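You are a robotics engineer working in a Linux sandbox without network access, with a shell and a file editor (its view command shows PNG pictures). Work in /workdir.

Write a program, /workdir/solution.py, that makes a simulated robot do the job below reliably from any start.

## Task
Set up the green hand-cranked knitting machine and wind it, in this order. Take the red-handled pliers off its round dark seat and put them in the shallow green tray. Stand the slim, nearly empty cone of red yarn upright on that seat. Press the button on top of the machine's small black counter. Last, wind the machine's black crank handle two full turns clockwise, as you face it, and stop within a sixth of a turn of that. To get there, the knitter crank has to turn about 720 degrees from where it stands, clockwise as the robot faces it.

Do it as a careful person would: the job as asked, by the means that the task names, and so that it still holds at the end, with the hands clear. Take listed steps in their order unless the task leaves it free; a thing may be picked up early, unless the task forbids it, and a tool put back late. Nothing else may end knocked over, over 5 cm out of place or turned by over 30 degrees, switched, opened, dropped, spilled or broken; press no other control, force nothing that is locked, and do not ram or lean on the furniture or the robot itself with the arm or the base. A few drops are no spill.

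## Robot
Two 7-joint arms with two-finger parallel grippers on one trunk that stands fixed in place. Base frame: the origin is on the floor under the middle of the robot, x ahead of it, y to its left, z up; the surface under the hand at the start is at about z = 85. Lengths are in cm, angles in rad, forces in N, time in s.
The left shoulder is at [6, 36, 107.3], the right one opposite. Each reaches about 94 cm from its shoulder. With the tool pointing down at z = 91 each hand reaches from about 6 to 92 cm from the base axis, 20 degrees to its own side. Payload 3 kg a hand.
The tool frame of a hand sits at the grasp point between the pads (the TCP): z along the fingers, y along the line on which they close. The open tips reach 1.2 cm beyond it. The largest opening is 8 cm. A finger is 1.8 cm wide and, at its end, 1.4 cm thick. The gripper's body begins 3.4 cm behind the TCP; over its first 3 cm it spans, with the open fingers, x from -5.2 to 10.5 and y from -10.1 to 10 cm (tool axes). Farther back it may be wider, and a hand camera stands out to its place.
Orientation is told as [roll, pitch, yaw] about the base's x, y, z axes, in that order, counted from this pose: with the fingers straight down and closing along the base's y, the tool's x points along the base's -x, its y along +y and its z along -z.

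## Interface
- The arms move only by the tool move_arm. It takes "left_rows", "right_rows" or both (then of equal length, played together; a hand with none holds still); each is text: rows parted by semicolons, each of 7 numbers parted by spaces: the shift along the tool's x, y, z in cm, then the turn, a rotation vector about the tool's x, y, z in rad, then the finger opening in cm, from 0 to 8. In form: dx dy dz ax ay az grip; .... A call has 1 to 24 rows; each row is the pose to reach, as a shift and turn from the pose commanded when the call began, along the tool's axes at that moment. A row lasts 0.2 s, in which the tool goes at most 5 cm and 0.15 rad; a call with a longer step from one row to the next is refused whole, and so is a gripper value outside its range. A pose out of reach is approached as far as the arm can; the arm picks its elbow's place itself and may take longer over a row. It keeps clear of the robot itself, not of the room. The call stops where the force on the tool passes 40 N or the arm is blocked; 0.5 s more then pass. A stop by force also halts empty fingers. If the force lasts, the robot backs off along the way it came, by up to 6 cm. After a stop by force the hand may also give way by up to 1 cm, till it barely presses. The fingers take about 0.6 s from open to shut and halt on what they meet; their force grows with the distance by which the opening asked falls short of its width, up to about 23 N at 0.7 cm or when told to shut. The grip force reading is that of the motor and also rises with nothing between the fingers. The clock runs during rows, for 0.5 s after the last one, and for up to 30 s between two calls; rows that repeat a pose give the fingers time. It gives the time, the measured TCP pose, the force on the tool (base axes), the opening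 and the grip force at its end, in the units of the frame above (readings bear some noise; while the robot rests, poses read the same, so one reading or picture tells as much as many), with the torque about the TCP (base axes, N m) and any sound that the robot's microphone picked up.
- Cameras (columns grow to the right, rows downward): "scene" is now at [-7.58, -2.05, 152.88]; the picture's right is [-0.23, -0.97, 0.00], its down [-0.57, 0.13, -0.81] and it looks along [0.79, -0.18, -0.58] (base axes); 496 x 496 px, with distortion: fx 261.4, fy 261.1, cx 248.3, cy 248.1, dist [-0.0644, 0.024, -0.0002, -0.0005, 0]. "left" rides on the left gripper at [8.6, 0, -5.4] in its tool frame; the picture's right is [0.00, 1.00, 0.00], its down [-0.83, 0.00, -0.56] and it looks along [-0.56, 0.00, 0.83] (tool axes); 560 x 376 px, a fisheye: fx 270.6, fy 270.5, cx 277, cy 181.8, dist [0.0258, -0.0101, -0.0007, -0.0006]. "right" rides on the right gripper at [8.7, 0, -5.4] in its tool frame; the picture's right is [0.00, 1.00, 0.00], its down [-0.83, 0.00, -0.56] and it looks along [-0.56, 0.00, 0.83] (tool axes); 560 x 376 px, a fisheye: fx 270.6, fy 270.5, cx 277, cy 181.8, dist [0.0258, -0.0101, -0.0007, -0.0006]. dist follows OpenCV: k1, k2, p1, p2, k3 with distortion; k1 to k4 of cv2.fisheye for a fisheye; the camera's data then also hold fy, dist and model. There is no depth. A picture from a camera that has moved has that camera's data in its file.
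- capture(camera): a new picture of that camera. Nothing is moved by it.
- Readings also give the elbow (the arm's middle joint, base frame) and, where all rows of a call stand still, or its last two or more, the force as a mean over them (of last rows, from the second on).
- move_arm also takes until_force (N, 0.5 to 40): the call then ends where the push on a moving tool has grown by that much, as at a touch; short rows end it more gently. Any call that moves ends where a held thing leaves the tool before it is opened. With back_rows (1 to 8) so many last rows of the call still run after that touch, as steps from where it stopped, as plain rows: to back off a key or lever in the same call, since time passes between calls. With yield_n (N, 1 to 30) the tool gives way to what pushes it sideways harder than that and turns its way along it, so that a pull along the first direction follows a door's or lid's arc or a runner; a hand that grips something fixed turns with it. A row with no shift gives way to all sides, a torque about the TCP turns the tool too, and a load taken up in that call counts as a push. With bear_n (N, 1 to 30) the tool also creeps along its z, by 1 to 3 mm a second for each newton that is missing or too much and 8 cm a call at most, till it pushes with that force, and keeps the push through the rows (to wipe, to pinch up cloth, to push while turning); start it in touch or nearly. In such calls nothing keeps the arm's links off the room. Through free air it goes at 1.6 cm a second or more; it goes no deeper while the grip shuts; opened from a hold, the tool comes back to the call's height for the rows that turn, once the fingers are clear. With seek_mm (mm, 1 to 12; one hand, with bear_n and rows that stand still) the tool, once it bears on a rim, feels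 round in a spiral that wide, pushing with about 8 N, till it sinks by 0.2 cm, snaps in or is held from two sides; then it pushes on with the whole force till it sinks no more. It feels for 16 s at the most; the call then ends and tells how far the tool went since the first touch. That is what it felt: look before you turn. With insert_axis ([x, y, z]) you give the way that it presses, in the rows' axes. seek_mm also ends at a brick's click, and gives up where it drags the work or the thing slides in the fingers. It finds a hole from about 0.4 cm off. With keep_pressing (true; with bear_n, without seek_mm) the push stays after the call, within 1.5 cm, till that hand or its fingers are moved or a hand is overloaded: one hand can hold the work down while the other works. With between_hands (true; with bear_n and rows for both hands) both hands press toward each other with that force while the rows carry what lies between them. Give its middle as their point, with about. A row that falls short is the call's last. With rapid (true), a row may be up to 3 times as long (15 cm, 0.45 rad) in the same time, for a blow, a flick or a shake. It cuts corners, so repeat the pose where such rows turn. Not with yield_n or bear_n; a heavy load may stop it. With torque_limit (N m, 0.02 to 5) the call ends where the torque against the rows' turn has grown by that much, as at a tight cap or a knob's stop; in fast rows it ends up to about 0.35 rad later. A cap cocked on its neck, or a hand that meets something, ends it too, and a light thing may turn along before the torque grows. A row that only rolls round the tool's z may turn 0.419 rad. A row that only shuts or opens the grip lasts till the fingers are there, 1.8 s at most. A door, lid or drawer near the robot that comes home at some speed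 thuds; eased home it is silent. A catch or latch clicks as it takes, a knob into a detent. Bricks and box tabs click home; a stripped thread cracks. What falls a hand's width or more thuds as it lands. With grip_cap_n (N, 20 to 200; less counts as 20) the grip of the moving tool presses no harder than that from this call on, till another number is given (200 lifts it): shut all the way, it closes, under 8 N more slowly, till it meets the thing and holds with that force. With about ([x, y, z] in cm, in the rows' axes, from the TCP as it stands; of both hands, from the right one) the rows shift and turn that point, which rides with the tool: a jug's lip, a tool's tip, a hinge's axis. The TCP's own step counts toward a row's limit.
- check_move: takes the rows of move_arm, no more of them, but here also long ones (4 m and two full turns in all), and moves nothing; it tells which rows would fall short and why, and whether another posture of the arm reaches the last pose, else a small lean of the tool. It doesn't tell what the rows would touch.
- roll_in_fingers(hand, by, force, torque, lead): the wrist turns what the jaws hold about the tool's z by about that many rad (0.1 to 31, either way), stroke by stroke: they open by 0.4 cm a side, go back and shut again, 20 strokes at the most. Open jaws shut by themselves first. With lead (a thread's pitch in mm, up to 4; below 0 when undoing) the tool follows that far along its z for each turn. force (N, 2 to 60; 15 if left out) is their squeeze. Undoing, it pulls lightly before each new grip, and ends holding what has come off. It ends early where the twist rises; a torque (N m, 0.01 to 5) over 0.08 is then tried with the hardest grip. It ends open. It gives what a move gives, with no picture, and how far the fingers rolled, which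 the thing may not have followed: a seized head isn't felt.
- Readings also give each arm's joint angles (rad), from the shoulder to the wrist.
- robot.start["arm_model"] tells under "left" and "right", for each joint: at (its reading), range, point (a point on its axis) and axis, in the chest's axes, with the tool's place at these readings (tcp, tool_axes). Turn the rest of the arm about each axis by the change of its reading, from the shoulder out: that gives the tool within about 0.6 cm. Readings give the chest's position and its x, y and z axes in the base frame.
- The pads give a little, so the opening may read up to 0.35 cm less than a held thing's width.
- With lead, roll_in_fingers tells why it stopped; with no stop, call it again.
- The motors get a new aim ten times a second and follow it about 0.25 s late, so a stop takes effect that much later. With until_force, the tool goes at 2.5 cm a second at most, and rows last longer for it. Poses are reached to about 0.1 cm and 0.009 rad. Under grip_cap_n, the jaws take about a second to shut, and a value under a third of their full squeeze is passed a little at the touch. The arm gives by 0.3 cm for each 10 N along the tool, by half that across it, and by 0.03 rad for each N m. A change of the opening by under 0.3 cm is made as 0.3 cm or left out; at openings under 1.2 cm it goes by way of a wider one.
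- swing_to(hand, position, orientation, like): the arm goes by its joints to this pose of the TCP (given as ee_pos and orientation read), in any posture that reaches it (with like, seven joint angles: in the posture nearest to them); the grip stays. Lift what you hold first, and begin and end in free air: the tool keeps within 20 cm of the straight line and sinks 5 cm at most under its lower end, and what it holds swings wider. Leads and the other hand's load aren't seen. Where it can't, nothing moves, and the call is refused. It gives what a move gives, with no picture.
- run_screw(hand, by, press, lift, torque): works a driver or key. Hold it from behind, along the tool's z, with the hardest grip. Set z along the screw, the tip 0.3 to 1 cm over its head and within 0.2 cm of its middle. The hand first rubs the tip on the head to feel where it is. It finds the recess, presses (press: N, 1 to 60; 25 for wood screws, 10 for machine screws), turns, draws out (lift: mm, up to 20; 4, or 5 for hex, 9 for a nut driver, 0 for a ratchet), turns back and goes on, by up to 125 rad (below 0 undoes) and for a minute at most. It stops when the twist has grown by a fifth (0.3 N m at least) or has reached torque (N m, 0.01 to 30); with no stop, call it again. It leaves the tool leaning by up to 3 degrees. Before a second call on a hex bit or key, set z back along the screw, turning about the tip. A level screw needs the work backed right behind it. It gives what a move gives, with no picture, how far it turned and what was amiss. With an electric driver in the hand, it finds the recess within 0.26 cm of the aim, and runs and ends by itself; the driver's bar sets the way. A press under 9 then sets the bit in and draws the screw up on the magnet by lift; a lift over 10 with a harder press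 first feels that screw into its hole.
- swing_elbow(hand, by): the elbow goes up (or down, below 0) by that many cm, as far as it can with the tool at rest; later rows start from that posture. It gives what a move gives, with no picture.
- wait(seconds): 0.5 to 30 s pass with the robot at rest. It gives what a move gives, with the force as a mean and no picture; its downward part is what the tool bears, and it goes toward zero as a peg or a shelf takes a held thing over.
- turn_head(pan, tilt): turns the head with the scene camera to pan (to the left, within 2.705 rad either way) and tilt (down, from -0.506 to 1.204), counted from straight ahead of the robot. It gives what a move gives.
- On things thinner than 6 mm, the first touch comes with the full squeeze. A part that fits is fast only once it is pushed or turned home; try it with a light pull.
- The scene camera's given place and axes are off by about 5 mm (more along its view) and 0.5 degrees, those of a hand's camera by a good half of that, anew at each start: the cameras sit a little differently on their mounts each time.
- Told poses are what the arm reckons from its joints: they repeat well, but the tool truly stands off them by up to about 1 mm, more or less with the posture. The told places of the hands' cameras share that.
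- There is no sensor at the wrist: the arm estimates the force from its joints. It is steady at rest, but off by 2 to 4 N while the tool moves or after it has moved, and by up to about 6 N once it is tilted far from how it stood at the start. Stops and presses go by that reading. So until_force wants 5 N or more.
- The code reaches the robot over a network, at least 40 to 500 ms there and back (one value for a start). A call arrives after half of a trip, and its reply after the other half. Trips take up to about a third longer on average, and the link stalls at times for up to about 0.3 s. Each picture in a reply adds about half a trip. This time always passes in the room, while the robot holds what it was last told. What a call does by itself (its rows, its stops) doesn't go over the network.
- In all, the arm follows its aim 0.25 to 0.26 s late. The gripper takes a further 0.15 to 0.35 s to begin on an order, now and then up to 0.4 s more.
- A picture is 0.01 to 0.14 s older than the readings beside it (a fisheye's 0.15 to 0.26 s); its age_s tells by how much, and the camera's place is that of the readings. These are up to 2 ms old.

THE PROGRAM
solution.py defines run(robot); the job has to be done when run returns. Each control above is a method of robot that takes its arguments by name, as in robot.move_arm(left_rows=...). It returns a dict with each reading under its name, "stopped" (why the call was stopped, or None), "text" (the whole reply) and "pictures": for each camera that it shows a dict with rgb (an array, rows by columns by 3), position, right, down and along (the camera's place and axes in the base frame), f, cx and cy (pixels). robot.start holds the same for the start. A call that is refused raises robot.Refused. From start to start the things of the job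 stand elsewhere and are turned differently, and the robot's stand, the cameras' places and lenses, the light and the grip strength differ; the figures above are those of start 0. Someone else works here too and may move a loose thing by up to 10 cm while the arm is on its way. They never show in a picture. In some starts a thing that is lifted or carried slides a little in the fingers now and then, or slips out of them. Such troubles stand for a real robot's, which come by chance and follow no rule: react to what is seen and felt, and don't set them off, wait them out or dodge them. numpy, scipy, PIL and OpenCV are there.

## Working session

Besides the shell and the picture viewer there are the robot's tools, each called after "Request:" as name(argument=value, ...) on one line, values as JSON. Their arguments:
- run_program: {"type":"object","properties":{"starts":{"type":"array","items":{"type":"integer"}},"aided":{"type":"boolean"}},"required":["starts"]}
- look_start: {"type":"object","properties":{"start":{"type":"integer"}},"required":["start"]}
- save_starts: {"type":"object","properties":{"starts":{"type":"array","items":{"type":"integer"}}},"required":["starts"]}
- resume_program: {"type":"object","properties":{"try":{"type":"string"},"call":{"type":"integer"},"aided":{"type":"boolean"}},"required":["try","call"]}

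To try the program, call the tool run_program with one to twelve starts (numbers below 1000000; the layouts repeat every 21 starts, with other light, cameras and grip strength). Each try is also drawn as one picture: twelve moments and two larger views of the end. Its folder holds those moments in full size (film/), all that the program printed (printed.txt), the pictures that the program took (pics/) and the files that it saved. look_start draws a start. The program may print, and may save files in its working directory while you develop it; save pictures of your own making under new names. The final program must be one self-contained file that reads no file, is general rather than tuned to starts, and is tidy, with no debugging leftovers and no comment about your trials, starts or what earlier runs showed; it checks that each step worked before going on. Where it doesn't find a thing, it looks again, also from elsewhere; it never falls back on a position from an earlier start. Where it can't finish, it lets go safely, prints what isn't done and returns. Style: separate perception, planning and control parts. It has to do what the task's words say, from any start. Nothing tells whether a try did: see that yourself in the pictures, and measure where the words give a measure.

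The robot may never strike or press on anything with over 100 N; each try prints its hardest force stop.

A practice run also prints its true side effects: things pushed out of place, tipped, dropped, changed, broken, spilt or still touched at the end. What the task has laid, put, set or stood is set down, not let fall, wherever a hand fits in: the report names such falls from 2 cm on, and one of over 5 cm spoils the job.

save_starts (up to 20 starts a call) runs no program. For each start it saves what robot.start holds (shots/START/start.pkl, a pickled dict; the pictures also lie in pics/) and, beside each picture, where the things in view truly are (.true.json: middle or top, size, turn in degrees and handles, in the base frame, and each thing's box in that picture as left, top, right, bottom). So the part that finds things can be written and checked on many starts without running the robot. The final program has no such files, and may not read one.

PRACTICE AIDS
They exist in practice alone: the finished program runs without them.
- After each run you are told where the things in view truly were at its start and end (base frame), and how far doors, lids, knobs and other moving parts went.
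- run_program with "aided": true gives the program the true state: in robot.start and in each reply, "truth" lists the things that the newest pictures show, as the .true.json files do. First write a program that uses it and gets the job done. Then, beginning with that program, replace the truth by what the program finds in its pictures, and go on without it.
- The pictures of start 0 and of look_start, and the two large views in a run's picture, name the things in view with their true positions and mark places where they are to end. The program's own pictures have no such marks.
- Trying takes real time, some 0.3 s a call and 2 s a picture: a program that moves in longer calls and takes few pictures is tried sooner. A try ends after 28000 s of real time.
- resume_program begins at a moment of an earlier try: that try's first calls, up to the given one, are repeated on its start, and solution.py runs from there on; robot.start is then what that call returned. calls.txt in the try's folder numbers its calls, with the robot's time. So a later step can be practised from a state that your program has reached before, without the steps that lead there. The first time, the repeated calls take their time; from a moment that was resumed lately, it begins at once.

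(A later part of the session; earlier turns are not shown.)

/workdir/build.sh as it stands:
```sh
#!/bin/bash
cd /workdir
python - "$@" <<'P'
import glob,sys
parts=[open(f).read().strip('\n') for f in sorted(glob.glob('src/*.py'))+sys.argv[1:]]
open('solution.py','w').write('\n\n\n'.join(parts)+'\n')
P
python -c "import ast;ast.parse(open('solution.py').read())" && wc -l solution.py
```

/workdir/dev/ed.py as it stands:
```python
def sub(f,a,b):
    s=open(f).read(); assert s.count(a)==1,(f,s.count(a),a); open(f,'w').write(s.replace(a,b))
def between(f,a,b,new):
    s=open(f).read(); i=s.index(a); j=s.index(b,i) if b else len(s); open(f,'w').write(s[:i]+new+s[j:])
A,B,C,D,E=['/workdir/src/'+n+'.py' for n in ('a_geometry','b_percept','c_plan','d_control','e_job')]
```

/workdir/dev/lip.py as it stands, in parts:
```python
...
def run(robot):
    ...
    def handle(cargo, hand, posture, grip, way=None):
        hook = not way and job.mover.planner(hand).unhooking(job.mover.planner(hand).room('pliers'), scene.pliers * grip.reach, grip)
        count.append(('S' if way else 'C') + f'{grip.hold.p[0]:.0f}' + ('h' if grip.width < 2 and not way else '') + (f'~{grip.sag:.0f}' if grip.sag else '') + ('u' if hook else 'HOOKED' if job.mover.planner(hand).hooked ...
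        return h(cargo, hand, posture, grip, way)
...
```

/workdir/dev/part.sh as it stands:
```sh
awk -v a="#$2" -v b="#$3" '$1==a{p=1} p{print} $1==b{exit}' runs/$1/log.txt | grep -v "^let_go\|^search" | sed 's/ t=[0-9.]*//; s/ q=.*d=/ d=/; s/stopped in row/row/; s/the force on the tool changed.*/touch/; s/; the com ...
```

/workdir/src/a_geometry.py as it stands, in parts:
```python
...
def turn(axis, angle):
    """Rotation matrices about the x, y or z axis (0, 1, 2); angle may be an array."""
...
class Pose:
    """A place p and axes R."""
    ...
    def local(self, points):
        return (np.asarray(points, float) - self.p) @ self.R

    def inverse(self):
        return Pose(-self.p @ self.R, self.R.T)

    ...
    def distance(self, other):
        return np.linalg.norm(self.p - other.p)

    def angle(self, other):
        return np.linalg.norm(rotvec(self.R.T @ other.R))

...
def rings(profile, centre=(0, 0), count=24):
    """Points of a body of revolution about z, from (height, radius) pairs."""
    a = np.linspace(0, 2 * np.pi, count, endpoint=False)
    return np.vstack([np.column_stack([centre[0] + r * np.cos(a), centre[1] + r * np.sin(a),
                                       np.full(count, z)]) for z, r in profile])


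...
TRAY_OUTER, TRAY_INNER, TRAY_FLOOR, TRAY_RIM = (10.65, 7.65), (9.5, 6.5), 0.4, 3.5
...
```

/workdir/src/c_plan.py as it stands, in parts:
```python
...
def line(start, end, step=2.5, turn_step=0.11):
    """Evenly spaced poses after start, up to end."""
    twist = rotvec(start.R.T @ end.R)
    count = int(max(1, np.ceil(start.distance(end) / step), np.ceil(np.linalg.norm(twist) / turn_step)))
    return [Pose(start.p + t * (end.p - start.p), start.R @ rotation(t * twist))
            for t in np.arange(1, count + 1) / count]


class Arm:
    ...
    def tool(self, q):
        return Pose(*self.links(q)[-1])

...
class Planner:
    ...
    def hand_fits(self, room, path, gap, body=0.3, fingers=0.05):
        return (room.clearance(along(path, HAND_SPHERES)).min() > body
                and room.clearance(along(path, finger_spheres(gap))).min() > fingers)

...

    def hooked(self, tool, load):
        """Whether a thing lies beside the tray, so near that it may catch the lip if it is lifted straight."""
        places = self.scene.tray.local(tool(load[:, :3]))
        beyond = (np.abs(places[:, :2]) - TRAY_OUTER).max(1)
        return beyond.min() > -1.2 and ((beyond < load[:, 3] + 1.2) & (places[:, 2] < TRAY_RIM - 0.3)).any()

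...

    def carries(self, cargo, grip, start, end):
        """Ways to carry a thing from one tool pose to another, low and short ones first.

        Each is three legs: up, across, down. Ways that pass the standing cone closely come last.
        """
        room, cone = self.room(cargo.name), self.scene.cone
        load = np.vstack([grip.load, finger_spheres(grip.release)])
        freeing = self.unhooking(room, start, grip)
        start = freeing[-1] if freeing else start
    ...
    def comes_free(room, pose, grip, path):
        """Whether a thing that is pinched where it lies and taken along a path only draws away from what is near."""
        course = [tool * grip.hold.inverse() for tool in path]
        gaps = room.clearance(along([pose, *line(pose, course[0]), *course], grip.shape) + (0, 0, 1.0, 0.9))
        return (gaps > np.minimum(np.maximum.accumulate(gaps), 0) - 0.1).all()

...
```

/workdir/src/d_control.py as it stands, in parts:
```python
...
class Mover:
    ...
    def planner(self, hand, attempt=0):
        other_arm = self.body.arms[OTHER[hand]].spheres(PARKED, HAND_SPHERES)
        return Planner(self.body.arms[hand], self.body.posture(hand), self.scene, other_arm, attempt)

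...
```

```bash
cd /workdir && sed -n '/^def pliers_parts/,$p' src/b_percept.py | head -220; grep -n "^def \|^class " src/b_percept.py
```

```text
def pliers_parts(spread):
    return [part for side, parts in PLIERS_HALVES.items() for part in placed(pliers_half(side, spread), parts)]


COUNTER_PARTS = [(box(*COUNTER), "black")]
MACHINE_PARTS = [(box(*PLATE), "enamel"),
                 (rings([(PLATE[1][2], SEAT_RADIUS), (SEAT_TOP, SEAT_RADIUS)]), "seat"), *COUNTER_PARTS]
TRAY_PARTS = [(np.vstack([box((*-np.array(TRAY_OUTER), TRAY_RIM - 0.6), (*TRAY_OUTER, TRAY_RIM)),
                          box((*(-0.5 - np.array(TRAY_INNER)), 0), (*(0.5 + np.array(TRAY_INNER)), 0))]), "tray")]
CONE_PARTS = [(rings(CONE_YARN), "yarn"), (rings(CONE_TUBE), None), (rings(CONE_FOOT), None)]
PLIERS_HALVES = {side: pliers_half_parts(side) for side in (1, -1)}


def cone_cover(cone):
    """What the cone hides, with a margin; nothing if its place is unknown."""
    return [] if cone is None else [cone(rings([(-0.5, 4.8), (CONE_HEIGHT + 0.7, 3.2)]))]


def pliers_cover(pliers):
    if pliers is None:
        return []
    return [pliers(box((2.5, -1.7, -0.7), (9.2, 1.7, 0.7))), pliers(box((-9.4, -3.2, -1.0), (2.5, 3.2, 1.0)))]


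def head_cover(machine):
    """What the machine's head, legs and crank hide."""
    sweep = [handle_point(a, x) for a in np.arange(0, 6.3, 0.5) for x in (HANDLE_END - 1, HANDLE_ROOT)]
    return [machine(rings([(1.6, 11.5), (24, 13), (36, 9)], HEAD_AXIS)), machine(np.array(sweep))]


def find_machine(view):
    """The machine's pose from a picture that shows most of its base plate, or None."""
    for patch in view.blobs("enamel", BENCH_Z + PLATE[1][2], 300, join=3)[:2]:
        middle = np.median(patch, axis=0)
        window = Window(view, middle, 55, size=130)
        guesses = [(middle[0] + dx, middle[1] + dy, yaw)
                   for dx in range(-24, 9, 4) for dy in range(4, 33, 4) for yaw in (-0.4, -0.2, 0, 0.2, 0.4)]
        rough = fit(window, MACHINE_PARTS, lambda x, y, yaw: Pose.flat(x, y, BENCH_Z, yaw), guesses, (2, 2, 0.06))
        if machine := refine_machine(view, rough):
            return machine
    return None


def refine_machine(view, guess, hidden=()):
    """The machine's pose near a guess, from its plate, seat and counter, or None."""
    window = Window(view, guess((0, -14, 2)), 34, size=340, hidden=[*head_cover(guess), *hidden])
    machine = fit(window, MACHINE_PARTS, lambda x, y, yaw: Pose.flat(x, y, guess.p[2], yaw),
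                  [(*guess.p[:2], guess.yaw)], (0.8, 0.8, 0.02))
    return machine if convincing(window, machine, MACHINE_PARTS, "enamel", 0.65, 0.15) else None


def find_button(view, machine):
    """The top of the button, from the counter's outline, or None."""
    window = Window(view, machine(BUTTON - 2 * Z), 8)
    pose = fit(window, COUNTER_PARTS, lambda x, y: machine.moved((x, y, 0)), [(0, 0)], (0.4, 0.4))
    good = convincing(window, pose, COUNTER_PARTS, "black", 0.6, 0.7) and pose.distance(machine) < 1.5
    return pose(BUTTON) if good else None


def find_crank(view, machine):
    """The crank's angle, clockwise from the bottom, or None."""
    rod = rings([(HANDLE_END, HANDLE_RADIUS), (HANDLE_ROOT, 0.9 * HANDLE_RADIUS)])[:, ::-1]
    window = Window(view, machine(((HANDLE_END + HANDLE_ROOT) / 2, *CRANK_AXIS)), 11,
                    hidden=[machine(box(np.array(COUNTER[0]) - 0.5, np.array(COUNTER[1]) + (0.5, 0.5, 1.3)))])

    def pose_of(angle):
        return machine * Pose(handle_point(angle, 0))

    handle = fit(window, [(rod, "black")], pose_of, np.arange(0, 6.28, 0.07)[:, None], (0.04,))
    return crank_angle(machine.local(handle.p)) if convincing(window, handle, [(rod, "black")], "black", 0.45) else None


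def find_tray(view, guess=None):
    """The tray's pose, or None; with a guess, only near that. Things may cover much of it."""
    if guess is not None:
        searches = [(guess.p + TRAY_RIM * Z, [(*guess.p[:2], guess.yaw)])]
    else:
        middles = [np.median(patch, axis=0) for patch in view.blobs("tray", BENCH_Z + TRAY_RIM, 40, join=6)[:3]]
        searches = [(m, list(itertools.product(m[0] + np.arange(-6, 7, 3), m[1] + np.arange(-6, 7, 3),
                                               np.arange(0, 3.1, 0.26)))) for m in middles]
    for middle, guesses in searches:
        window = Window(view, middle, 19, size=300, covering=("red", "grey", "black"))
        tray = fit(window, TRAY_PARTS, lambda x, y, yaw: Pose.flat(x, y, BENCH_Z, yaw), guesses, (1.5, 1.5, 0.1), 16)
        if convincing(window, tray, TRAY_PARTS, "tray", 0.86, 0.25):
            return tray
    return None


@dataclass
class Sighting:
    """The pliers' pose and spread as fitted to a window."""
    window: Window
    pose: Pose
    spread: float

    def score(self):
        return self.window.score(placed(self.pose, pliers_parts(self.spread)))

    def convinces(self, overlap):
        return convincing(self.window, self.pose, pliers_parts(self.spread), "red", overlap, 0.5)

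    def agrees(self, other):
        return self.pose.distance(other.pose) < 4 and abs(wrap(self.pose.yaw - other.pose.yaw)) < 0.5

    def parallax(self, other):
        return np.linalg.norm(unit(self.window.camera.p - self.pose.p) - unit(other.window.camera.p - self.pose.p))


def find_pliers(view, machine, tray=None, cone=None, guess=None):
    """A sighting of the pliers, or None. They are looked for near a guess first.

    They are taken to lie level or, failing that and by the tray, to lean on its wall.
    """
    hidden = cone_cover(cone)
    if guess is not None:
        window = Window(view, guess(-X), 12, size=320, hidden=hidden)
        found = fit_lying_pliers(window, machine, tray, guess(-3.5 * X), [guess.yaw])
        if found.pose.distance(guess) < 1.5 and found.convinces(0.6):
            return found
    for patch in view.blobs("grip", machine.p[2] + 2, 4, join=4, hidden=hidden)[:6]:
        if np.ptp(patch, axis=0).max() > 24:
            continue
        height = surface_under(patch.mean(0), machine, tray) + PLIERS_RISE
        ray = patch.mean(0) - view.camera.p
        middle = view.camera.p + ray * (height - view.camera.p[2]) / ray[2]
        window = Window(view, middle, 15, size=320, hidden=hidden)
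        fit_rolled = partial(fit_lying_pliers, window, machine, tray, middle, np.arange(0, 6.28, 0.2))
        found = fit_rolled(0.0)
        if tray is not None and np.linalg.norm(middle - tray.p) < 20 and not found.convinces(0.55):
            leaning = max(map(fit_rolled, (-1.2, -0.7, 0.7, 1.2)), key=Sighting.score)
            if leaning.convinces(0.55):
                return leaning
        if found.convinces(0.4):
            return found
    return None


def track_pliers(view, pose, spread, cone=None):
    """A sighting of pliers that lie nearly as they were seen before, or None."""
    found = shift_pliers(Window(view, pose(-X), 12, size=320, hidden=cone_cover(cone)), pose, [(0, 0, 0, spread)])
    return found if found.pose.distance(pose) < 1.5 and found.convinces(0.55) else None


def shift_pliers(window, pose, guesses):
    """Fit the pliers at a given height and lean. A guess is a shift in x and y, a turn and the spread."""
    def pose_of(x, y, yaw):
        return Pose(pose(-3.5 * X) + (x, y, 0), turn(2, yaw) @ pose.R) * Pose(3.5 * X)

    def score(values):
        return window.score(placed(pose_of(*values[:3]), pliers_parts(possible(values[3]))))

    *values, spread = maximise(score, guesses, (0.8, 0.8, 0.1, 0.08), 6)
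    return Sighting(window, pose_of(*values), possible(spread))


def fit_lying_pliers(window, machine, tray, handles, yaws, roll=0.0):
    """Pliers that lie on the bench, plate, seat or tray, with their handles' middle near a point."""
    def laid(pose, support):
        height = surface_under(support, machine, tray) + PLIERS_RISE + 1.6 * abs(np.sin(roll))
        return pose.moved((height - pose.p[2]) * Z)

    rough = shift_pliers(window, laid(Pose(handles + 3.5 * X, turn(0, roll)), handles),
                         [(0, 0, yaw, spread) for yaw in yaws for spread in (0, 0.2, 0.4)])
    return shift_pliers(window, laid(rough.pose, rough.pose(X)), [(0, 0, 0, rough.spread)])


def surely_level(view, sighting, machine, tray):
    """Whether pliers lie where nothing can prop them up: well on the machine's plate, or well in the tray."""
    if not (is_level(sighting.pose) and sighting.convinces(0.66)):
        return False
    outline = sighting.pose(np.vstack([points for points, _ in pliers_parts(sighting.spread)]))
    if all(surface_under(sighting.pose(x * X), machine) > machine.p[2] for x in (-2, 4)):
        return not (np.abs(machine.local(outline) - BUTTON)[:, :2] < (3, 4.5)).all(1).any()
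    return sighting.pose.distance(tray) < TRAY_INNER[1] and within_tray(view, outline, tray)


def within_tray(view, points, guess):
    """Whether points lie over the floor of the tray as this picture shows it, and show clear of its rim."""
    tray = find_tray(view, guess)
    if tray is None:
        return False
    eye, points = tray.local(view.camera.p), tray.local(points)
    at_rim = eye + (points - eye) * (TRAY_RIM - eye[2]) / (points[:, 2:] - eye[2])
    return (np.maximum(np.abs(at_rim), np.abs(points) - 0.3)[:, :2] < TRAY_INNER).all()


def fit_leaning_pliers(sightings, machine, tray):
    """From sightings made from different places, the pliers as they truly lie, level or propped up."""
    first, windows = sightings[0], [sighting.window for sighting in sightings]
    handles = Pose(first.pose(-3.5 * X), turn(2, first.pose.yaw))

    def pose_of(values):
        return handles * Pose(values[:3], rotation(values[3:6])) * Pose(3.5 * X)

    def score(values):
        pose = pose_of(values)
        parts = placed(pose, pliers_parts(possible(values[6])))
        ends = pose([(-8, -2, 0), (-8, 2, 0), (0, 0, 0), (8, 0, 0)])
        sunk = np.maximum(surface_under(ends, machine, tray) + 0.1 - ends[:, 2], 0).sum()
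        return sum(window.score(parts) for window in windows) - 1000 * sunk

    rising = unit(handles.local(first.window.camera.p))
    guesses = [(*rise * rising, roll, pitch, 0, first.spread) for rise in (0, 1.2, 2.4, 3.6)
               for roll in (0, -0.4, 0.4, -0.9, 0.9) for pitch in (0, -0.25, 0.25)]
    values = maximise(score, guesses, (0.6, 0.6, 0.6, 0.15, 0.08, 0.06, 0.06), 8)
    if is_level(first.pose) and values[2] < 0.9 and abs(values[3]) < 0.22 and abs(values[4]) < 0.08:
        return first
    return Sighting(first.window, pose_of(values), possible(values[6]))


def cone_parts(window, cone):
    """The yarn, and over it the bare end of the tube that faces the camera."""
    yarn, top, foot = CONE_PARTS
    eye = cone.local(window.camera.p)[2]
    return [yarn, top] if eye > CONE_TUBE[0][0] else [yarn, foot] if eye < CONE_YARN[0][0] else [yarn]


def cone_score(window, cone):
    return window.score(placed(cone, cone_parts(window, cone)))

5:def ramp(value, no, yes):
9:def likeness(rgb, colour):
36:class View:
113:class Window:
163:def climb(score, start, steps, halvings=5):
181:def placed(pose, parts):
185:def maximise(score, guesses, steps, tries=4):
192:def fit(window, parts, pose_of, guesses, steps, tries=4):
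197:def convincing(window, pose, parts, colour, overlap, share=0.35):
202:def pliers_half_parts(side):
209:def possible(spread):
213:def pliers_parts(spread):
226:def cone_cover(cone):
231:def pliers_cover(pliers):
237:def head_cover(machine):
243:def find_machine(view):
256:def refine_machine(view, guess, hidden=()):
264:def find_button(view, machine):
272:def find_crank(view, machine):
285:def find_tray(view, guess=None):
302:class Sighting:
321:def find_pliers(view, machine, tray=None, cone=None, guess=None):
350:def track_pliers(view, pose, spread, cone=None):
356:def shift_pliers(window, pose, guesses):
368:def fit_lying_pliers(window, machine, tray, handles, yaws, roll=0.0):
379:def surely_level(view, sighting, machine, tray):
389:def within_tray(view, points, guess):
399:def fit_leaning_pliers(sightings, machine, tray):
423:def cone_parts(window, cone):
430:def cone_score(window, cone):
434:def fit_cone(window, pose_of, guesses, steps):
438:def convincing_cone(window, cone, overlap, share):
442:def fit_resting_cone(window, machine, places):
462:def find_cone(view, machine, guess=None):
482:def find_held_cone(view, guess):
```

```bash
cd /workdir && cat > /tmp/e.py <<'E'
exec(open('dev/ed.py').read())
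between(C,"    def hooked(self","    def carries(self",'''    def lip_gap(self, tool, load):
        """How far a thing that lies beside the tray is from the lip, which it could catch as it is lifted."""
        places = self.scene.tray.local(tool(load[:, :3]))
        beyond = (np.abs(places[:, :2]) - TRAY_OUTER).max(1)
        beside = (places[:, 2] < TRAY_RIM - 0.3) & (beyond.min() > -1.2)
        return (beyond - load[:, 3])[beside].min(initial=np.inf)

    def unhooking(self, room, start, grip):
        """A short free path that draws a thing well away from that lip, barely off the bench; empty if it is."""
        load, lying = grip.load, start * grip.hold.inverse()

        def cost(end):
            return 5 * max(2.0 - self.lip_gap(end, load), 0) + end.distance(start) + 6 * end.angle(start)

        if staying := cost(start):
            ends = [Pose(start.p + shift, turn(2, twist) @ start.R)
                    for shift in rings([(0.4, way) for way in range(1, 6)], count=16) for twist in (0, 0.4, -0.4)]
            for end in sorted((end for end in ends if cost(end) < staying), key=cost):
                path = [*line(start, end, 0.5, 0.05), end]
                if self.comes_free(room, lying, grip, path) and self.hand_fits(room, path, grip.width, 0.1, -0.2):
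                    return path
        return []

''')
sub('dev/lip.py',"job.mover.planner(hand).hooked(scene.pliers * grip.reach, grip.load)","job.mover.planner(hand).lip_gap(scene.pliers * grip.reach, grip.load) < 1")
E
python /tmp/e.py; ./build.sh dev/dbg.py dev/lip.py
```

```text
2312 solution.py
```

Request:
run_program(starts=[2,4,12,9], aided=true)

```text
start 2: the program ran to its end; ended at 255 s after 152 calls; force stops 0; side effects: none; picture: runs/052_start2/film.png
truly, at the start (base frame, cm): pliers middle [84.8, 24.3, 87.9], turned 117.0 degrees; passed sample tray top [49.2, 65.3, 85.4], turned -10.0 degrees; nearly empty cone middle [60.4, 23.7, 93.7], turned -39.0 degrees; knitter supply seat top [86.0, 25.0, 87.1], turned -90.0 degrees; knitter zero button middle [74.0, 11.5, 91.6], slid to -0.0 (shut 0.0, open 0.4); knitter crank middle [67.8, -2.0, 99.0], turned to 0.0 degrees (shut 0.0, open 360.0); wax ring middle [44.0, 22.8, 85.8], turned 90.0 degrees; passed sample tray middle [49.2, 65.3, 86.7], turned -10.0 degrees; knitter cam ring middle [87.0, -2.1, 110.3], turned to 0.0 degrees (shut 0.0, open 360.0)
truly, at the end (base frame, cm): pliers middle [49.0, 63.8, 86.2], turned -37.0 degrees; passed sample tray top [49.4, 65.1, 85.4], turned -10.0 degrees; nearly empty cone middle [60.4, 23.7, 93.7], turned -39.0 degrees; knitter supply seat top [86.0, 25.0, 87.1], turned -90.0 degrees; knitter zero button middle [74.0, 11.5, 91.6], slid to -0.0 (shut 0.0, open 0.4); knitter crank middle [67.8, -2.0, 99.0], turned to 0.0 degrees (shut 0.0, open 360.0)
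truly, parts that move: knitter zero button slides from 0 (shut) to 4 (open) mm: -0 at the start, -0 to -0 on the way, -0 at the end; knitter crank turns from 0 (shut) to 360 (open) degrees: 0 at the start, 0 to 0 on the way, 0 at the end; knitter cam ring turns from 0 (shut) to 360 (open) degrees: 0 at the start, 0 to 0 on the way, 0 at the end; guides drawer slides from 0 (shut) to 360 (open) mm: 0 at the start, 0 to 0 on the way, 0 at the end; hand winder crank turns from 0 (shut) to 360 (open) degrees: 0 at the start, 0 to 0 on the way, 0 at the end; hand winder platter turns from 0 (shut) to 360 (open) degrees: 0 at the start, 0 to 0 on the way, 0 at the end
@n49 at [  5. -16.   1.] end t1 tray 0.1/0 | @ok C0u t1 tray 0.1/0 | @n88 at [  5. -16.   1.] end t1 tray 0.1/0 | @ok C0u t1 tray 0.0/0 | @n127 at [  5. -16.   1.] end t1 tray 0.1/0 | @ok C0u t1 tray 0.0/0 |

start 4: the program ran to its end; ended at 315 s after 164 calls; force stops 0; side effects: none; picture: runs/052_start4/film.png
truly, at the start (base frame, cm): pliers middle [77.7, -13.9, 87.9], turned 76.0 degrees; passed sample tray top [34.5, -7.5, 85.4], turned 52.0 degrees; nearly empty cone middle [34.4, -47.6, 93.7], turned 149.0 degrees; knitter supply seat top [76.0, -15.0, 87.1], turned -90.0 degrees; knitter zero button middle [64.0, -28.5, 91.6], slid to -0.0 (shut 0.0, open 0.4); knitter crank middle [57.8, -42.0, 99.0], turned to 0.0 degrees (shut 0.0, open 360.0); knitter cam ring middle [77.0, -42.1, 110.3], turned to 0.0 degrees (shut 0.0, open 360.0); wax ring middle [34.0, -36.3, 85.8], turned 90.0 degrees; passed sample tray middle [34.5, -7.5, 86.7], turned 52.0 degrees
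truly, at the end (base frame, cm): pliers middle [34.1, -7.9, 86.2], turned 21.0 degrees; passed sample tray top [33.6, -6.9, 85.4], turned 50.0 degrees; nearly empty cone middle [34.4, -47.6, 93.7], turned 149.0 degrees; knitter supply seat top [76.0, -15.0, 87.1], turned -90.0 degrees; knitter zero button middle [64.0, -28.5, 91.6], slid to -0.0 (shut 0.0, open 0.4); knitter crank middle [57.8, -42.0, 99.0], turned to 0.0 degrees (shut 0.0, open 360.0); yarn cone middle [39.0, 77.0, 93.7], turned -99.0 degrees; hand winder platter middle [63.0, 35.5, 98.7], turned to 0.0 degrees (shut 0.0, open 360.0); hand winder crank middle [51.7, 35.5, 90.2], turned to 0.0 degrees (shut 0.0, open 360.0); wax ring middle [34.0, -36.3, 85.8], turned 90.0 degrees
truly, parts that move: knitter zero button slides from 0 (shut) to 4 (open) mm: -0 at the start, -0 to -0 on the way, -0 at the end; knitter crank turns from 0 (shut) to 360 (open) degrees: 0 at the start, 0 to 0 on the way, 0 at the end; knitter cam ring turns from 0 (shut) to 360 (open) degrees: 0 at the start, 0 to 0 on the way, 0 at the end; hand winder platter turns from 0 (shut) to 360 (open) degrees: 0 at the start, 0 to 0 on the way, 0 at the end; hand winder crank turns from 0 (shut) to 360 (open) degrees: 0 at the start, 0 to 0 on the way, 0 at the end; guides drawer slides from 0 (shut) to 360 (open) mm: 0 at the start, 0 to 0 on the way, 0 at the end
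@n58 at [18.  0.  1.] end t1 tray 0.4/0 | @ok C0u t1 tray 0.0/0 | @n98 at [ -0. -15.   1.] end t1 tray 0.5/1 | @ok C0u t1 tray 0.1/0 | @n139 at [ -3. -16.   1.] end t1 tray 0.5/1 | @ok C0~4u t1 tray 0.0/0 |

start 12: the program ran to its end; ended at 271 s after 165 calls; force stops 0; side effects: none; picture: runs/052_start12/film.png
truly, at the start (base frame, cm): pliers middle [80.7, -0.1, 87.9], turned 165.0 degrees; passed sample tray top [41.0, 35.4, 85.4], turned 41.0 degrees; nearly empty cone middle [57.3, -8.8, 93.7], turned 146.0 degrees; knitter supply seat top [81.0, 0.0, 87.1], turned -90.0 degrees; knitter zero button middle [69.0, -13.5, 91.6], slid to -0.0 (shut 0.0, open 0.4); knitter crank middle [62.8, -27.0, 99.0], turned to 0.0 degrees (shut 0.0, open 360.0); knitter cam ring middle [82.0, -27.1, 110.3], turned to 0.0 degrees (shut 0.0, open 360.0); hand winder platter middle [68.0, 50.5, 98.7], turned to 0.0 degrees (shut 0.0, open 360.0); passed sample tray middle [41.0, 35.4, 86.7], turned 41.0 degrees; hand winder crank middle [56.7, 50.5, 90.2], turned to 0.0 degrees (shut 0.0, open 360.0); wax ring middle [39.0, -1.3, 85.8], turned 90.0 degrees
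truly, at the end (base frame, cm): pliers middle [41.1, 35.7, 86.2], turned 12.0 degrees; passed sample tray top [40.5, 36.5, 85.4], turned 39.0 degrees; nearly empty cone middle [57.3, -8.8, 93.7], turned 146.0 degrees; knitter supply seat top [81.0, 0.0, 87.1], turned -90.0 degrees; knitter zero button middle [69.0, -13.5, 91.6], slid to -0.0 (shut 0.0, open 0.4); knitter crank middle [62.8, -27.0, 99.0], turned to 0.0 degrees (shut 0.0, open 360.0); hand winder crank middle [56.7, 50.5, 90.2], turned to 0.0 degrees (shut 0.0, open 360.0); passed sample tray middle [40.5, 36.5, 86.7], turned 39.0 degrees; hand winder platter middle [68.0, 50.5, 98.7], turned to 0.0 degrees (shut 0.0, open 360.0)
truly, parts that move: knitter zero button slides from 0 (shut) to 4 (open) mm: -0 at the start, -0 to -0 on the way, -0 at the end; knitter crank turns from 0 (shut) to 360 (open) degrees: 0 at the start, 0 to 0 on the way, 0 at the end; knitter cam ring turns from 0 (shut) to 360 (open) degrees: 0 at the start, 0 to 0 on the way, 0 at the end; hand winder platter turns from 0 (shut) to 360 (open) degrees: 0 at the start, 0 to 0 on the way, 0 at the end; hand winder crank turns from 0 (shut) to 360 (open) degrees: 0 at the start, 0 to 0 on the way, 0 at the end; guides drawer slides from 0 (shut) to 360 (open) mm: 0 at the start, 0 to 0 on the way, 0 at the end
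@n58 at [ -0. -15.   1.] end t1 tray 0.0/0 | @ok C0u t1 tray 0.0/0 | @n100 at [ -5. -16.   1.] end t1 tray 0.6/1 | @ok C0u t1 tray 0.1/0 | @n139 at [  3. -15.   1.] end t1 tray 0.5/1 | @ok C0~4u t1 tray 0.0/0 |

start 9: the program ran to its end; ended at 305 s after 185 calls; force stops 0; side effects: pliers was let fall 4 cm into its place; picture: runs/052_start9/film.png
truly, at the start (base frame, cm): pliers middle [78.1, 5.1, 87.9], turned -109.0 degrees; passed sample tray top [35.9, 31.2, 85.4], turned 49.0 degrees; nearly empty cone middle [38.1, 4.9, 93.7], turned 20.0 degrees; knitter supply seat top [76.0, 5.0, 87.1], turned -90.0 degrees; knitter zero button middle [64.0, -8.5, 91.6], slid to -0.0 (shut 0.0, open 0.4); knitter crank middle [57.8, -22.0, 99.0], turned to 0.0 degrees (shut 0.0, open 360.0); knitter cam ring middle [77.0, -22.2, 110.3], turned to 0.0 degrees (shut 0.0, open 360.0); wax ring middle [46.3, -12.0, 85.8], turned 90.0 degrees; passed sample tray middle [35.9, 31.2, 86.7], turned 49.0 degrees; hand winder platter middle [63.0, 55.5, 98.7], turned to 0.0 degrees (shut 0.0, open 360.0); hand winder crank middle [51.7, 55.5, 90.2], turned to 0.0 degrees (shut 0.0, open 360.0)
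truly, at the end (base frame, cm): pliers middle [37.6, 30.3, 86.2], turned 20.0 degrees; passed sample tray top [35.9, 31.1, 85.4], turned 48.0 degrees; nearly empty cone middle [38.1, 4.9, 93.7], turned 20.0 degrees; knitter supply seat top [76.0, 5.0, 87.1], turned -90.0 degrees; knitter zero button middle [64.0, -8.5, 91.6], slid to -0.0 (shut 0.0, open 0.4); knitter crank middle [57.8, -22.0, 99.0], turned to 0.0 degrees (shut 0.0, open 360.0); hand winder platter middle [63.0, 55.5, 98.7], turned to 0.0 degrees (shut 0.0, open 360.0); hand winder crank middle [51.7, 55.5, 90.2], turned to 0.0 degrees (shut 0.0, open 360.0)
truly, parts that move: knitter zero button slides from 0 (shut) to 4 (open) mm: -0 at the start, -0 to -0 on the way, -0 at the end; knitter crank turns from 0 (shut) to 360 (open) degrees: 0 at the start, 0 to 0 on the way, 0 at the end; knitter cam ring turns from 0 (shut) to 360 (open) degrees: 0 at the start, 0 to 0 on the way, 0 at the end; hand winder platter turns from 0 (shut) to 360 (open) degrees: 0 at the start, 0 to 0 on the way, 0 at the end; hand winder crank turns from 0 (shut) to 360 (open) degrees: 0 at the start, 0 to 0 on the way, 0 at the end; guides drawer slides from 0 (shut) to 360 (open) mm: 0 at the start, 0 to 0 on the way, 0 at the end
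#51 LOST | @n56 at [-0.  0.  1.] end t1 tray 0.1/0 | @ok C0 t1 tray 0.0/1 | @n103 at [  3. -17.   1.] end t1 tray 0.0/0 | @ok C0~4u t1 tray 0.0/0 | @n151 at [  5. -16.   1.] end t1 tray 0.0/1 | @ok C0u t1 tray 0.1/1 |
```

```bash
cd /workdir && bash dev/part.sh 052_start9 48 58; echo ...; bash dev/part.sh 052_start9 168 185
```

```text
#48 m r n=11 p=[36.74, 31.12, 86.78] o=[-0.004, 0.004, 1.292] F=[-0.4, 1.6, 0.4] gap=6.2/0.0
#49 m r n=5 p=[36.73, 31.12, 86.8] o=[-0.002, 0.002, 1.292] F=[0.0, 1.7, 0.2] gap=5.02/13.3
#50 m r n=2 p=[36.73, 31.13, 86.8] o=[-0.002, 0.002, 1.292] F=[-0.1, 1.8, 0.2] gap=4.97/33.9
grasp right pliers  -> True (0.2s)
#51 m r n=3 p=[36.72, 31.08, 91.69] o=[-0.004, 0.002, 1.292] F=[0.2, -0.2, -0.2] gap=0.0/0.1 STOP row 3 (right hand): the held thing left the tool
#52 m r n=9 p=[51.89, 22.79, 91.64] o=[-0.002, 0.002, 1.852] F=[-1.3, 1.5, -2.6] gap=0.0/26.6
#53 m r n=6 p=[52.05, 22.73, 86.56] o=[-0.002, 0.002, 1.852] F=[-0.3, 1.8, -0.8] gap=0.0/26.8
#54 m r n=6 p=[50.7, 23.8, 86.46] o=[-0.002, 0.002, 1.852] F=[0.7, 0.1, 0.2] gap=0.0/26.9
#55 m r n=6 p=[50.78, 23.77, 98.45] o=[0.0, 0.002, 1.852] F=[1.1, -0.8, 1.5] gap=0.0/26.9
#56 m r n=2 p=[50.78, 23.76, 98.47] o=[0.0, 0.002, 1.852] F=[0.5, -0.9, 1.6] gap=8.01/0.1
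#57 capture right
true pliers [35.8, 31.1, 86.2] -108.0 1
true passed sample tray [36.0, 31.2, 86.7] 49.0 0
spot pliers False [36.13 31.75 86.2 ] rpy [   0.    0. -105.] spread 0.01
#58 swing_to r n=1 p=[45.91, 17.39, 108.43] o=[-0.003, 0.0, 1.852] F=[-0.6, 1.5, 1.2] gap=8.01/0.2 d=0.01
...
#168 m r n=5 p=[51.57, 24.74, 90.36] o=[-0.005, 0.005, 2.351] F=[1.7, 0.6, -0.3] gap=8.01/0.0
#169 capture right
spot pliers True [51.38 24.95 85.8 ] rpy [  0.   0. -45.] spread 0.01
#170 m r n=11 p=[51.54, 24.79, 86.4] o=[0.002, 0.0, 2.351] F=[1.2, 1.3, 0.7] gap=8.01/0.0
#171 m r n=11 p=[51.55, 24.78, 86.39] o=[0.002, 0.0, 2.358] F=[0.2, -0.1, 1.8] gap=4.97/24.1
#172 m r n=2 p=[51.55, 24.78, 86.39] o=[0.002, 0.0, 2.358] F=[0.1, -0.2, 1.8] gap=4.95/35.4
grasp right pliers  -> True (0.2s)
#173 m r n=12 p=[53.63, 22.61, 91.56] o=[0.003, 0.0, 2.358] F=[0.0, 0.3, -3.6] gap=4.86/32.9
#174 m r n=13 p=[37.37, 31.21, 91.61] o=[0.0, 0.0, -2.775] F=[0.6, 0.7, -3.7] gap=4.86/31.7
#175 capture right
true pliers [37.7, 30.5, 90.7] 20.0 5
tray_unmoved  -> True (0.0s)
#176 m r n=5 p=[37.33, 31.09, 87.55] o=[0.0, 0.0, -2.777] F=[-0.3, -0.2, -1.7] gap=4.86/32.1
#177 m r n=23 p=[37.31, 31.13, 87.21] o=[0.0, -0.001, -2.777] F=[-0.2, 0.4, -1.8] gap=4.86/31.8 STOP row 8 (right hand): touch
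#178 m r n=20 p=[37.32, 31.13, 87.21] o=[0.0, 0.0, -2.777] F=[0.4, 0.9, -2.1] gap=4.86/31.9 STOP row 4 (right hand): touch
land_pliers right   -> True (0.1s)
carry right pliers  -> True (0.3s)
#179 m r n=2 p=[37.32, 31.13, 87.22] o=[0.0, 0.0, -2.777] F=[0.1, 0.7, -0.5] gap=6.36/0.1
#180 m r n=6 p=[37.27, 31.06, 99.15] o=[0.0, 0.0, -2.777] F=[0.4, -0.3, -0.7] gap=6.36/0.1
#181 m r n=2 p=[37.26, 31.05, 99.16] o=[0.0, 0.0, -2.777] F=[-0.1, -0.1, 0.2] gap=7.96/0.1
#182 capture right
true pliers [37.6, 30.3, 86.2] 20.0 1
true passed sample tray [35.9, 31.1, 86.7] 48.0 0
spot pliers True [36.61 30.9  86.2 ] rpy [ 0.  0. 19.] spread 0.00
tray_unmoved  -> True (0.0s)
@ok C0u t1 tray 0.1/1
#183 swing_to r n=1 p=[57.61, -19.67, 125.97] o=[-0.049, 0.175, 1.471] F=[0.7, 1.5, -1.6] gap=7.96/0.1 d=0.06
#184 swing_to r n=1 p=[26.87, -48.79, 137.02] o=[0.0, -0.002, -0.552] F=[2.3, -0.1, -0.8] gap=7.96/0.0 d=0.03
#185 swing_to r n=1 p=[33.73, -52.99, 127.04] o=[0.0, 0.002, -0.55] F=[0.6, -0.8, -1.2] gap=7.96/0.0 d=0.03
```

```bash
cd /workdir && cp -r src old/src_052 && sed -n '1,212p;482,506p' src/b_percept.py; cat dev/pics.py
```

```text
# =============================================================================
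# Perception: colour classes, and shape models fitted to their silhouettes
# =============================================================================

def ramp(value, no, yes):
    return np.clip((value - no) / (yes - no), 0, 1)


def likeness(rgb, colour):
    """How much each pixel looks like a colour class, from 0 to 1."""
    r, g, b = np.moveaxis(rgb.astype(np.float32) + 4, -1, 0)
    high, low = np.maximum(np.maximum(r, g), b), np.minimum(np.minimum(r, g), b)
    if colour == "enamel":
        terms = ramp(r / g, 0.92, 0.76), ramp(b / g, 1.02, 0.92), ramp(b / g, 0.45, 0.58), ramp(g, 35, 60)
    elif colour == "tray":
        terms = ramp(r / g, 0.75, 0.5), ramp(b / g, 0.72, 0.6), ramp(g, 25, 45)
    elif colour == "yarn":
        terms = ramp(g / r, 0.5, 0.2), ramp(b / r, 0.5, 0.3), ramp(r, 35, 60)
    elif colour == "red":
        terms = ramp(g / r, 0.72, 0.48), ramp((g - b) / r, 0.22, 0.13), ramp(r, 35, 60)
    elif colour == "grip":
        terms = likeness(rgb, "red"), ramp(g / r, 0.1, 0.17)
    elif colour == "steel":
        terms = ramp(low / high, 0.74, 0.86), 0.45 + 0.55 * ramp(high, 85, 135)
    elif colour == "seat":
        terms = (ramp(low / high, 0.72, 0.86),)
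    elif colour == "grey":
        terms = (ramp(low / high - high / 770, 0.56, 0.66),)
    elif colour == "black":
        terms = ramp(high, 105, 65), ramp(high - low, 36, 20)
    else:
        raise ValueError(colour)
    return np.minimum.reduce(terms)


class View:
    """A picture with its camera; for a hand's camera also the tool's pose and opening."""

    def __init__(self, picture, tool=None, gap=8.0):
        self.rgb, self.tool, self.gap = np.ascontiguousarray(picture["rgb"]), tool, gap
        self.camera = Pose(picture["position"],
                           axes_from(np.array(picture["along"]), np.array(picture["right"])))
        self.focal = np.array([picture["f"], picture.get("fy", picture["f"])])
        self.centre = np.array([picture["cx"], picture["cy"]])
        self.dist = np.array(picture["dist"], float)
        self.fisheye = picture["model"] == "fisheye"

    def pixels(self, points):
        """Where points show in the picture, and whether they can be seen there."""
        x, y, z = np.moveaxis(self.camera.local(points), -1, 0)
        off_axis = np.arctan2(np.hypot(x, y), z)
        if self.fisheye:
            scale = np.polyval([*self.dist[3::-1], 1], off_axis ** 2) * off_axis / (np.hypot(x, y) + 1e-9)
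            u, v = x * scale, y * scale
        else:
            k1, k2, p1, p2, k3 = self.dist
            x, y = x / np.maximum(z, 1e-3), y / np.maximum(z, 1e-3)
            r2 = np.minimum(x * x + y * y, 9)
            scale = 1 + r2 * (k1 + r2 * (k2 + r2 * k3))
            u = x * scale + 2 * p1 * x * y + p2 * (r2 + 2 * x * x)
            v = y * scale + 2 * p2 * x * y + p1 * (r2 + 2 * y * y)
        uv = np.stack([u, v], -1) * self.focal + self.centre
        seen = (off_axis < 1.0) & (uv > 1).all(-1) & (uv < np.array(self.rgb.shape[1::-1]) - 2).all(-1)
        if self.tool is not None:
            seen &= ~self._behind_hand(points)
        return uv, seen

    def shows(self, points):
        """Whether most of some points can be seen."""
        return self.pixels(points)[1].mean() > 0.6

    def _behind_hand(self, points):
        """Whether the own fingers or gripper body cover the way to these points."""
        eye = self.tool.local(self.camera.p)
        ray = self.tool.local(points) - eye
        covered = np.zeros(ray.shape[:-1], bool)
        for face in (2.3, 1.1, 0.0, -1.1):
            reach = (face - eye[0]) / np.minimum(ray[..., 0], -1e-6)
            y, z = np.abs(eye[1] + reach * ray[..., 1]), eye[2] + reach * ray[..., 2]
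            covered |= (z < -3.1) & (y < 11)
            if face < 2:
                out = y - self.gap / 2
                covered |= (z < 1.5) & (out > -0.3) & (out < 1.5 + 0.5 * np.maximum(-z, 0))
        return covered

    def sample(self, points):
        """The picture's colours at a grid of points, and which of them are seen."""
        uv, seen = self.pixels(points)
        uv = np.clip(uv, -10, 5000).astype(np.float32)
        return cv2.remap(self.rgb, uv[..., 0], uv[..., 1], cv2.INTER_LINEAR), seen

    def blobs(self, colour, height, least, join=0.0, hidden=()):
        """Patches of a colour as they would lie at a height, largest first, each as its points."""
        cell = 0.5
        xs, ys = np.meshgrid(np.arange(15, 125, cell), np.arange(-95, 105, cell), indexing="ij")
        grid = np.stack([xs, ys, np.full_like(xs, height)], -1)
        rgb, seen = self.sample(grid)
        mask = ((likeness(rgb, colour) > 0.5) & seen).astype(np.uint8)
        for solid in hidden:
            rays = solid - self.camera.p
            shade = self.camera.p + rays * (height - self.camera.p[2]) / np.minimum(rays[:, 2:], -0.5)
            corners = ((shade[:, 1::-1] - grid[0, 0, 1::-1]) / cell).astype(np.int32)
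            cv2.fillConvexPoly(mask, cv2.convexHull(corners), 0)
        if join:
            lumps = cv2.dilate(mask, np.ones((int(join / cell),) * 2, np.uint8))
        else:
            lumps = mask = cv2.morphologyEx(mask, cv2.MORPH_OPEN, np.ones((5, 5), np.uint8))
        count, labels = cv2.connectedComponents(lumps)
        patches = [grid[(labels == i) & (mask > 0)] for i in range(1, count)]
        return sorted((p for p in patches if len(p) * cell ** 2 >= least), key=len, reverse=True)


class Window:
    """The surroundings of a point, redrawn as a distortion-free picture to paint models into.

    Nothing is known of what lies behind the hidden solids, or behind pixels of the covering colours.
    """

    def __init__(self, view, middle, radius, size=220, hidden=(), covering=()):
        way = middle - view.camera.p
        self.camera = Pose(view.camera.p, axes_from(way, view.camera.R[:, 0]))
        half_angle = np.arcsin(min(radius / np.linalg.norm(way), 0.85))
        self.size, self.focal = size, size / 2 / np.tan(half_angle)
        u, v = (np.indices((size, size))[::-1] - size / 2) / self.focal
        self.rgb, self.seen = view.sample(self.camera(np.stack([u, v, np.ones_like(u)], -1)))
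        self.seen &= self.paint([(solid, None) for solid in hidden])[0] == 0
        for colour in covering:
            cover = (likeness(self.rgb, colour) > 0.5).astype(np.uint8)
            cover = cv2.morphologyEx(cover, cv2.MORPH_OPEN, np.ones((3, 3)))
            self.seen &= cv2.dilate(cover, np.ones((3, 3))) == 0
        self._votes = {}

    def paint(self, parts):
        """An image of colour numbers, from 1, and those colours; later parts cover earlier ones."""
        image, colours = np.zeros((self.size, self.size), np.uint8), list(dict.fromkeys(c for _, c in parts))
        for points, colour in parts:
            local = self.camera.local(points)
            uv = local[:, :2] / np.maximum(local[:, 2:], 1.0) * self.focal + self.size / 2
            hull = cv2.convexHull(np.round(uv * 16).astype(np.int32))
            cv2.fillConvexPoly(image, hull, colours.index(colour) + 1, shift=4)
        return image, colours

    def votes(self, colour):
        """Per pixel: 1 for this colour, -1 against it, 0 where nothing is known."""
        if colour not in self._votes:
            votes = np.zeros(self.seen.shape) if colour is None else 2 * likeness(self.rgb, colour) - 1
            self._votes[colour] = (votes * self.seen).astype(np.float32)
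        return self._votes[colour]

    def score(self, parts):
        image, colours = self.paint(parts)
        return sum(self.votes(colour)[image == number].sum() for number, colour in enumerate(colours, 1))

    def agreement(self, parts, colour):
        """Overlap over union of model and picture for one colour, and the share of the model seen."""
        image, colours = self.paint(parts)
        model, shown = image == colours.index(colour) + 1, self.votes(colour) > 0
        near = cv2.dilate(model.astype(np.uint8), np.ones((self.size // 8,) * 2, np.uint8)) > 0
        union = ((model & self.seen) | (shown & near)).sum()
        return (model & shown).sum() / max(union, 1), (model & self.seen).sum() / max(model.sum(), 1)


def climb(score, start, steps, halvings=5):
    """Pattern search for the values that maximise a score."""
    best, steps = np.array(start, float), np.array(steps, float)
    top = score(best)
    for _ in range(halvings):
        for _ in range(12):
            before = best
            for move in np.vstack([np.diag(steps), -np.diag(steps)]):
                if move.any() and (value := score(best + move)) > top:
                    best, top = best + move, value
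            if best is before:
                break
            if (value := score(2 * best - before)) > top:
                best, top = 2 * best - before, value
        steps = steps / 2
    return best, top


def placed(pose, parts):
    return [(pose(points), colour) for points, colour in parts]


def maximise(score, guesses, steps, tries=4):
    """The values that score highest, searched from the best of some guesses."""
    guesses = sorted(guesses, key=score, reverse=True)[:tries]
    rough = max((climb(score, guess, steps, 2) for guess in guesses), key=lambda found: found[1])
    return climb(score, rough[0], np.array(steps) / 2)[0]


def fit(window, parts, pose_of, guesses, steps, tries=4):
    """The pose at which a rigid model best matches a window."""
    return pose_of(*maximise(lambda values: window.score(placed(pose_of(*values), parts)), guesses, steps, tries))


def convincing(window, pose, parts, colour, overlap, share=0.35):
    found, seen = window.agreement(placed(pose, parts), colour)
    return found > overlap and seen > share


def pliers_half_parts(side):
    ball = rings([(-0.9, 0.45), (-0.5, 0.87), (0, 1), (0.5, 0.87), (0.9, 0.45)], count=8)
    knots = [ball * r + (x, side * y, z) for x, y, z, r in PLIERS_HANDLE]
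    jaw_top = np.array([(x, -side * y, 0.4) for x, w in PLIERS_HEAD for y in (0, w)])
    return [(jaw_top, "steel")] + [(np.vstack(pair), "red") for pair in zip(knots, knots[1:])]


def possible(spread):
    return min(abs(spread), PLIERS_WIDEST)


def find_held_cone(view, guess):
    """The pose of the cone between the fingers, where it may have slid or tipped from a guess, or None.

    It is told from the outline of the tube's dark bore within its light rim.
    """
    top, across = guess * Pose(CONE_HEIGHT * Z), view.tool.R[:, 1]
    if top.local(view.camera.p)[2] < 1 or not view.shows(top.p[None]):
        return None
    sight = axes_from(top.p - view.camera.p, across)

    def top_of(x, y, z, tip):
        return Pose(top.p + sight @ (x, y, z), rotation(tip * across) @ top.R)

    def contrast(values, offsets=(0.04, 0.08, 0.13)):
        circles = rings([(0, CONE_BORE + side * offset) for side in (-1, 1) for offset in offsets], count=40)
        bore, rim = view.sample(top_of(*values)(circles).reshape(2, -1, 3))[0].sum(-1) + 10.0
        return np.clip(np.log(rim / bore), -0.3, 1.0).mean()

    lever, axis = top.distance(view.tool), top.R[:, 2]
    guesses = [(*(ahead * np.cross(across, axis) + aside * across + (length - lever) * axis) @ sight,
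                np.arctan2(ahead, length))
               for ahead in np.arange(-2.5, 2.6, 0.25) for aside in (-0.3, 0, 0.3) for length in np.arange(1, 7, 0.25)]
    guesses = sorted(guesses, key=partial(contrast, offsets=(0.2,)))[-12:]
    values = maximise(contrast, guesses, (0.12, 0.12, 0.4, 0.08), 12)
    return top_of(*values) * Pose(-CONE_HEIGHT * Z) if contrast(values) > 0.3 else None
import re,glob,os
def captures(run):
    return [int(l.split()[0]) for l in open(f'/workdir/runs/{run}/calls.txt') if l.split()[-1]=='capture']
def files(run):
    return [f for f in sorted(glob.glob(f'/workdir/runs/{run}/pics/*.png')) if not os.path.basename(f).startswith('000_')]
def pic(run,call):
    """picture file of a capture call (numbered as in calls.txt)"""
    fs=files(run); caps=captures(run)[-len(fs):]
    return fs[caps.index(call)]
```

```bash
cd /workdir && ls && wc -l src/*.py && cat build.sh && ls -d runs/* 2>/dev/null | tail -5
```

```text
build.sh
dev
old
pics
runs
shots
solution.py
src
start0
   223 src/a_geometry.py
   506 src/b_percept.py
   870 src/c_plan.py
   159 src/d_control.py
   435 src/e_job.py
  2193 total
#!/bin/bash
cd /workdir
python - "$@" <<'P'
import glob,sys
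parts=[open(f).read().strip('\n') for f in sorted(glob.glob('src/*.py'))+sys.argv[1:]]
open('solution.py','w').write('\n\n\n'.join(parts)+'\n')
P
python -c "import ast;ast.parse(open('solution.py').read())" && wc -l solution.py
runs/051_start12
runs/052_start12
runs/052_start2
runs/052_start4
runs/052_start9
```

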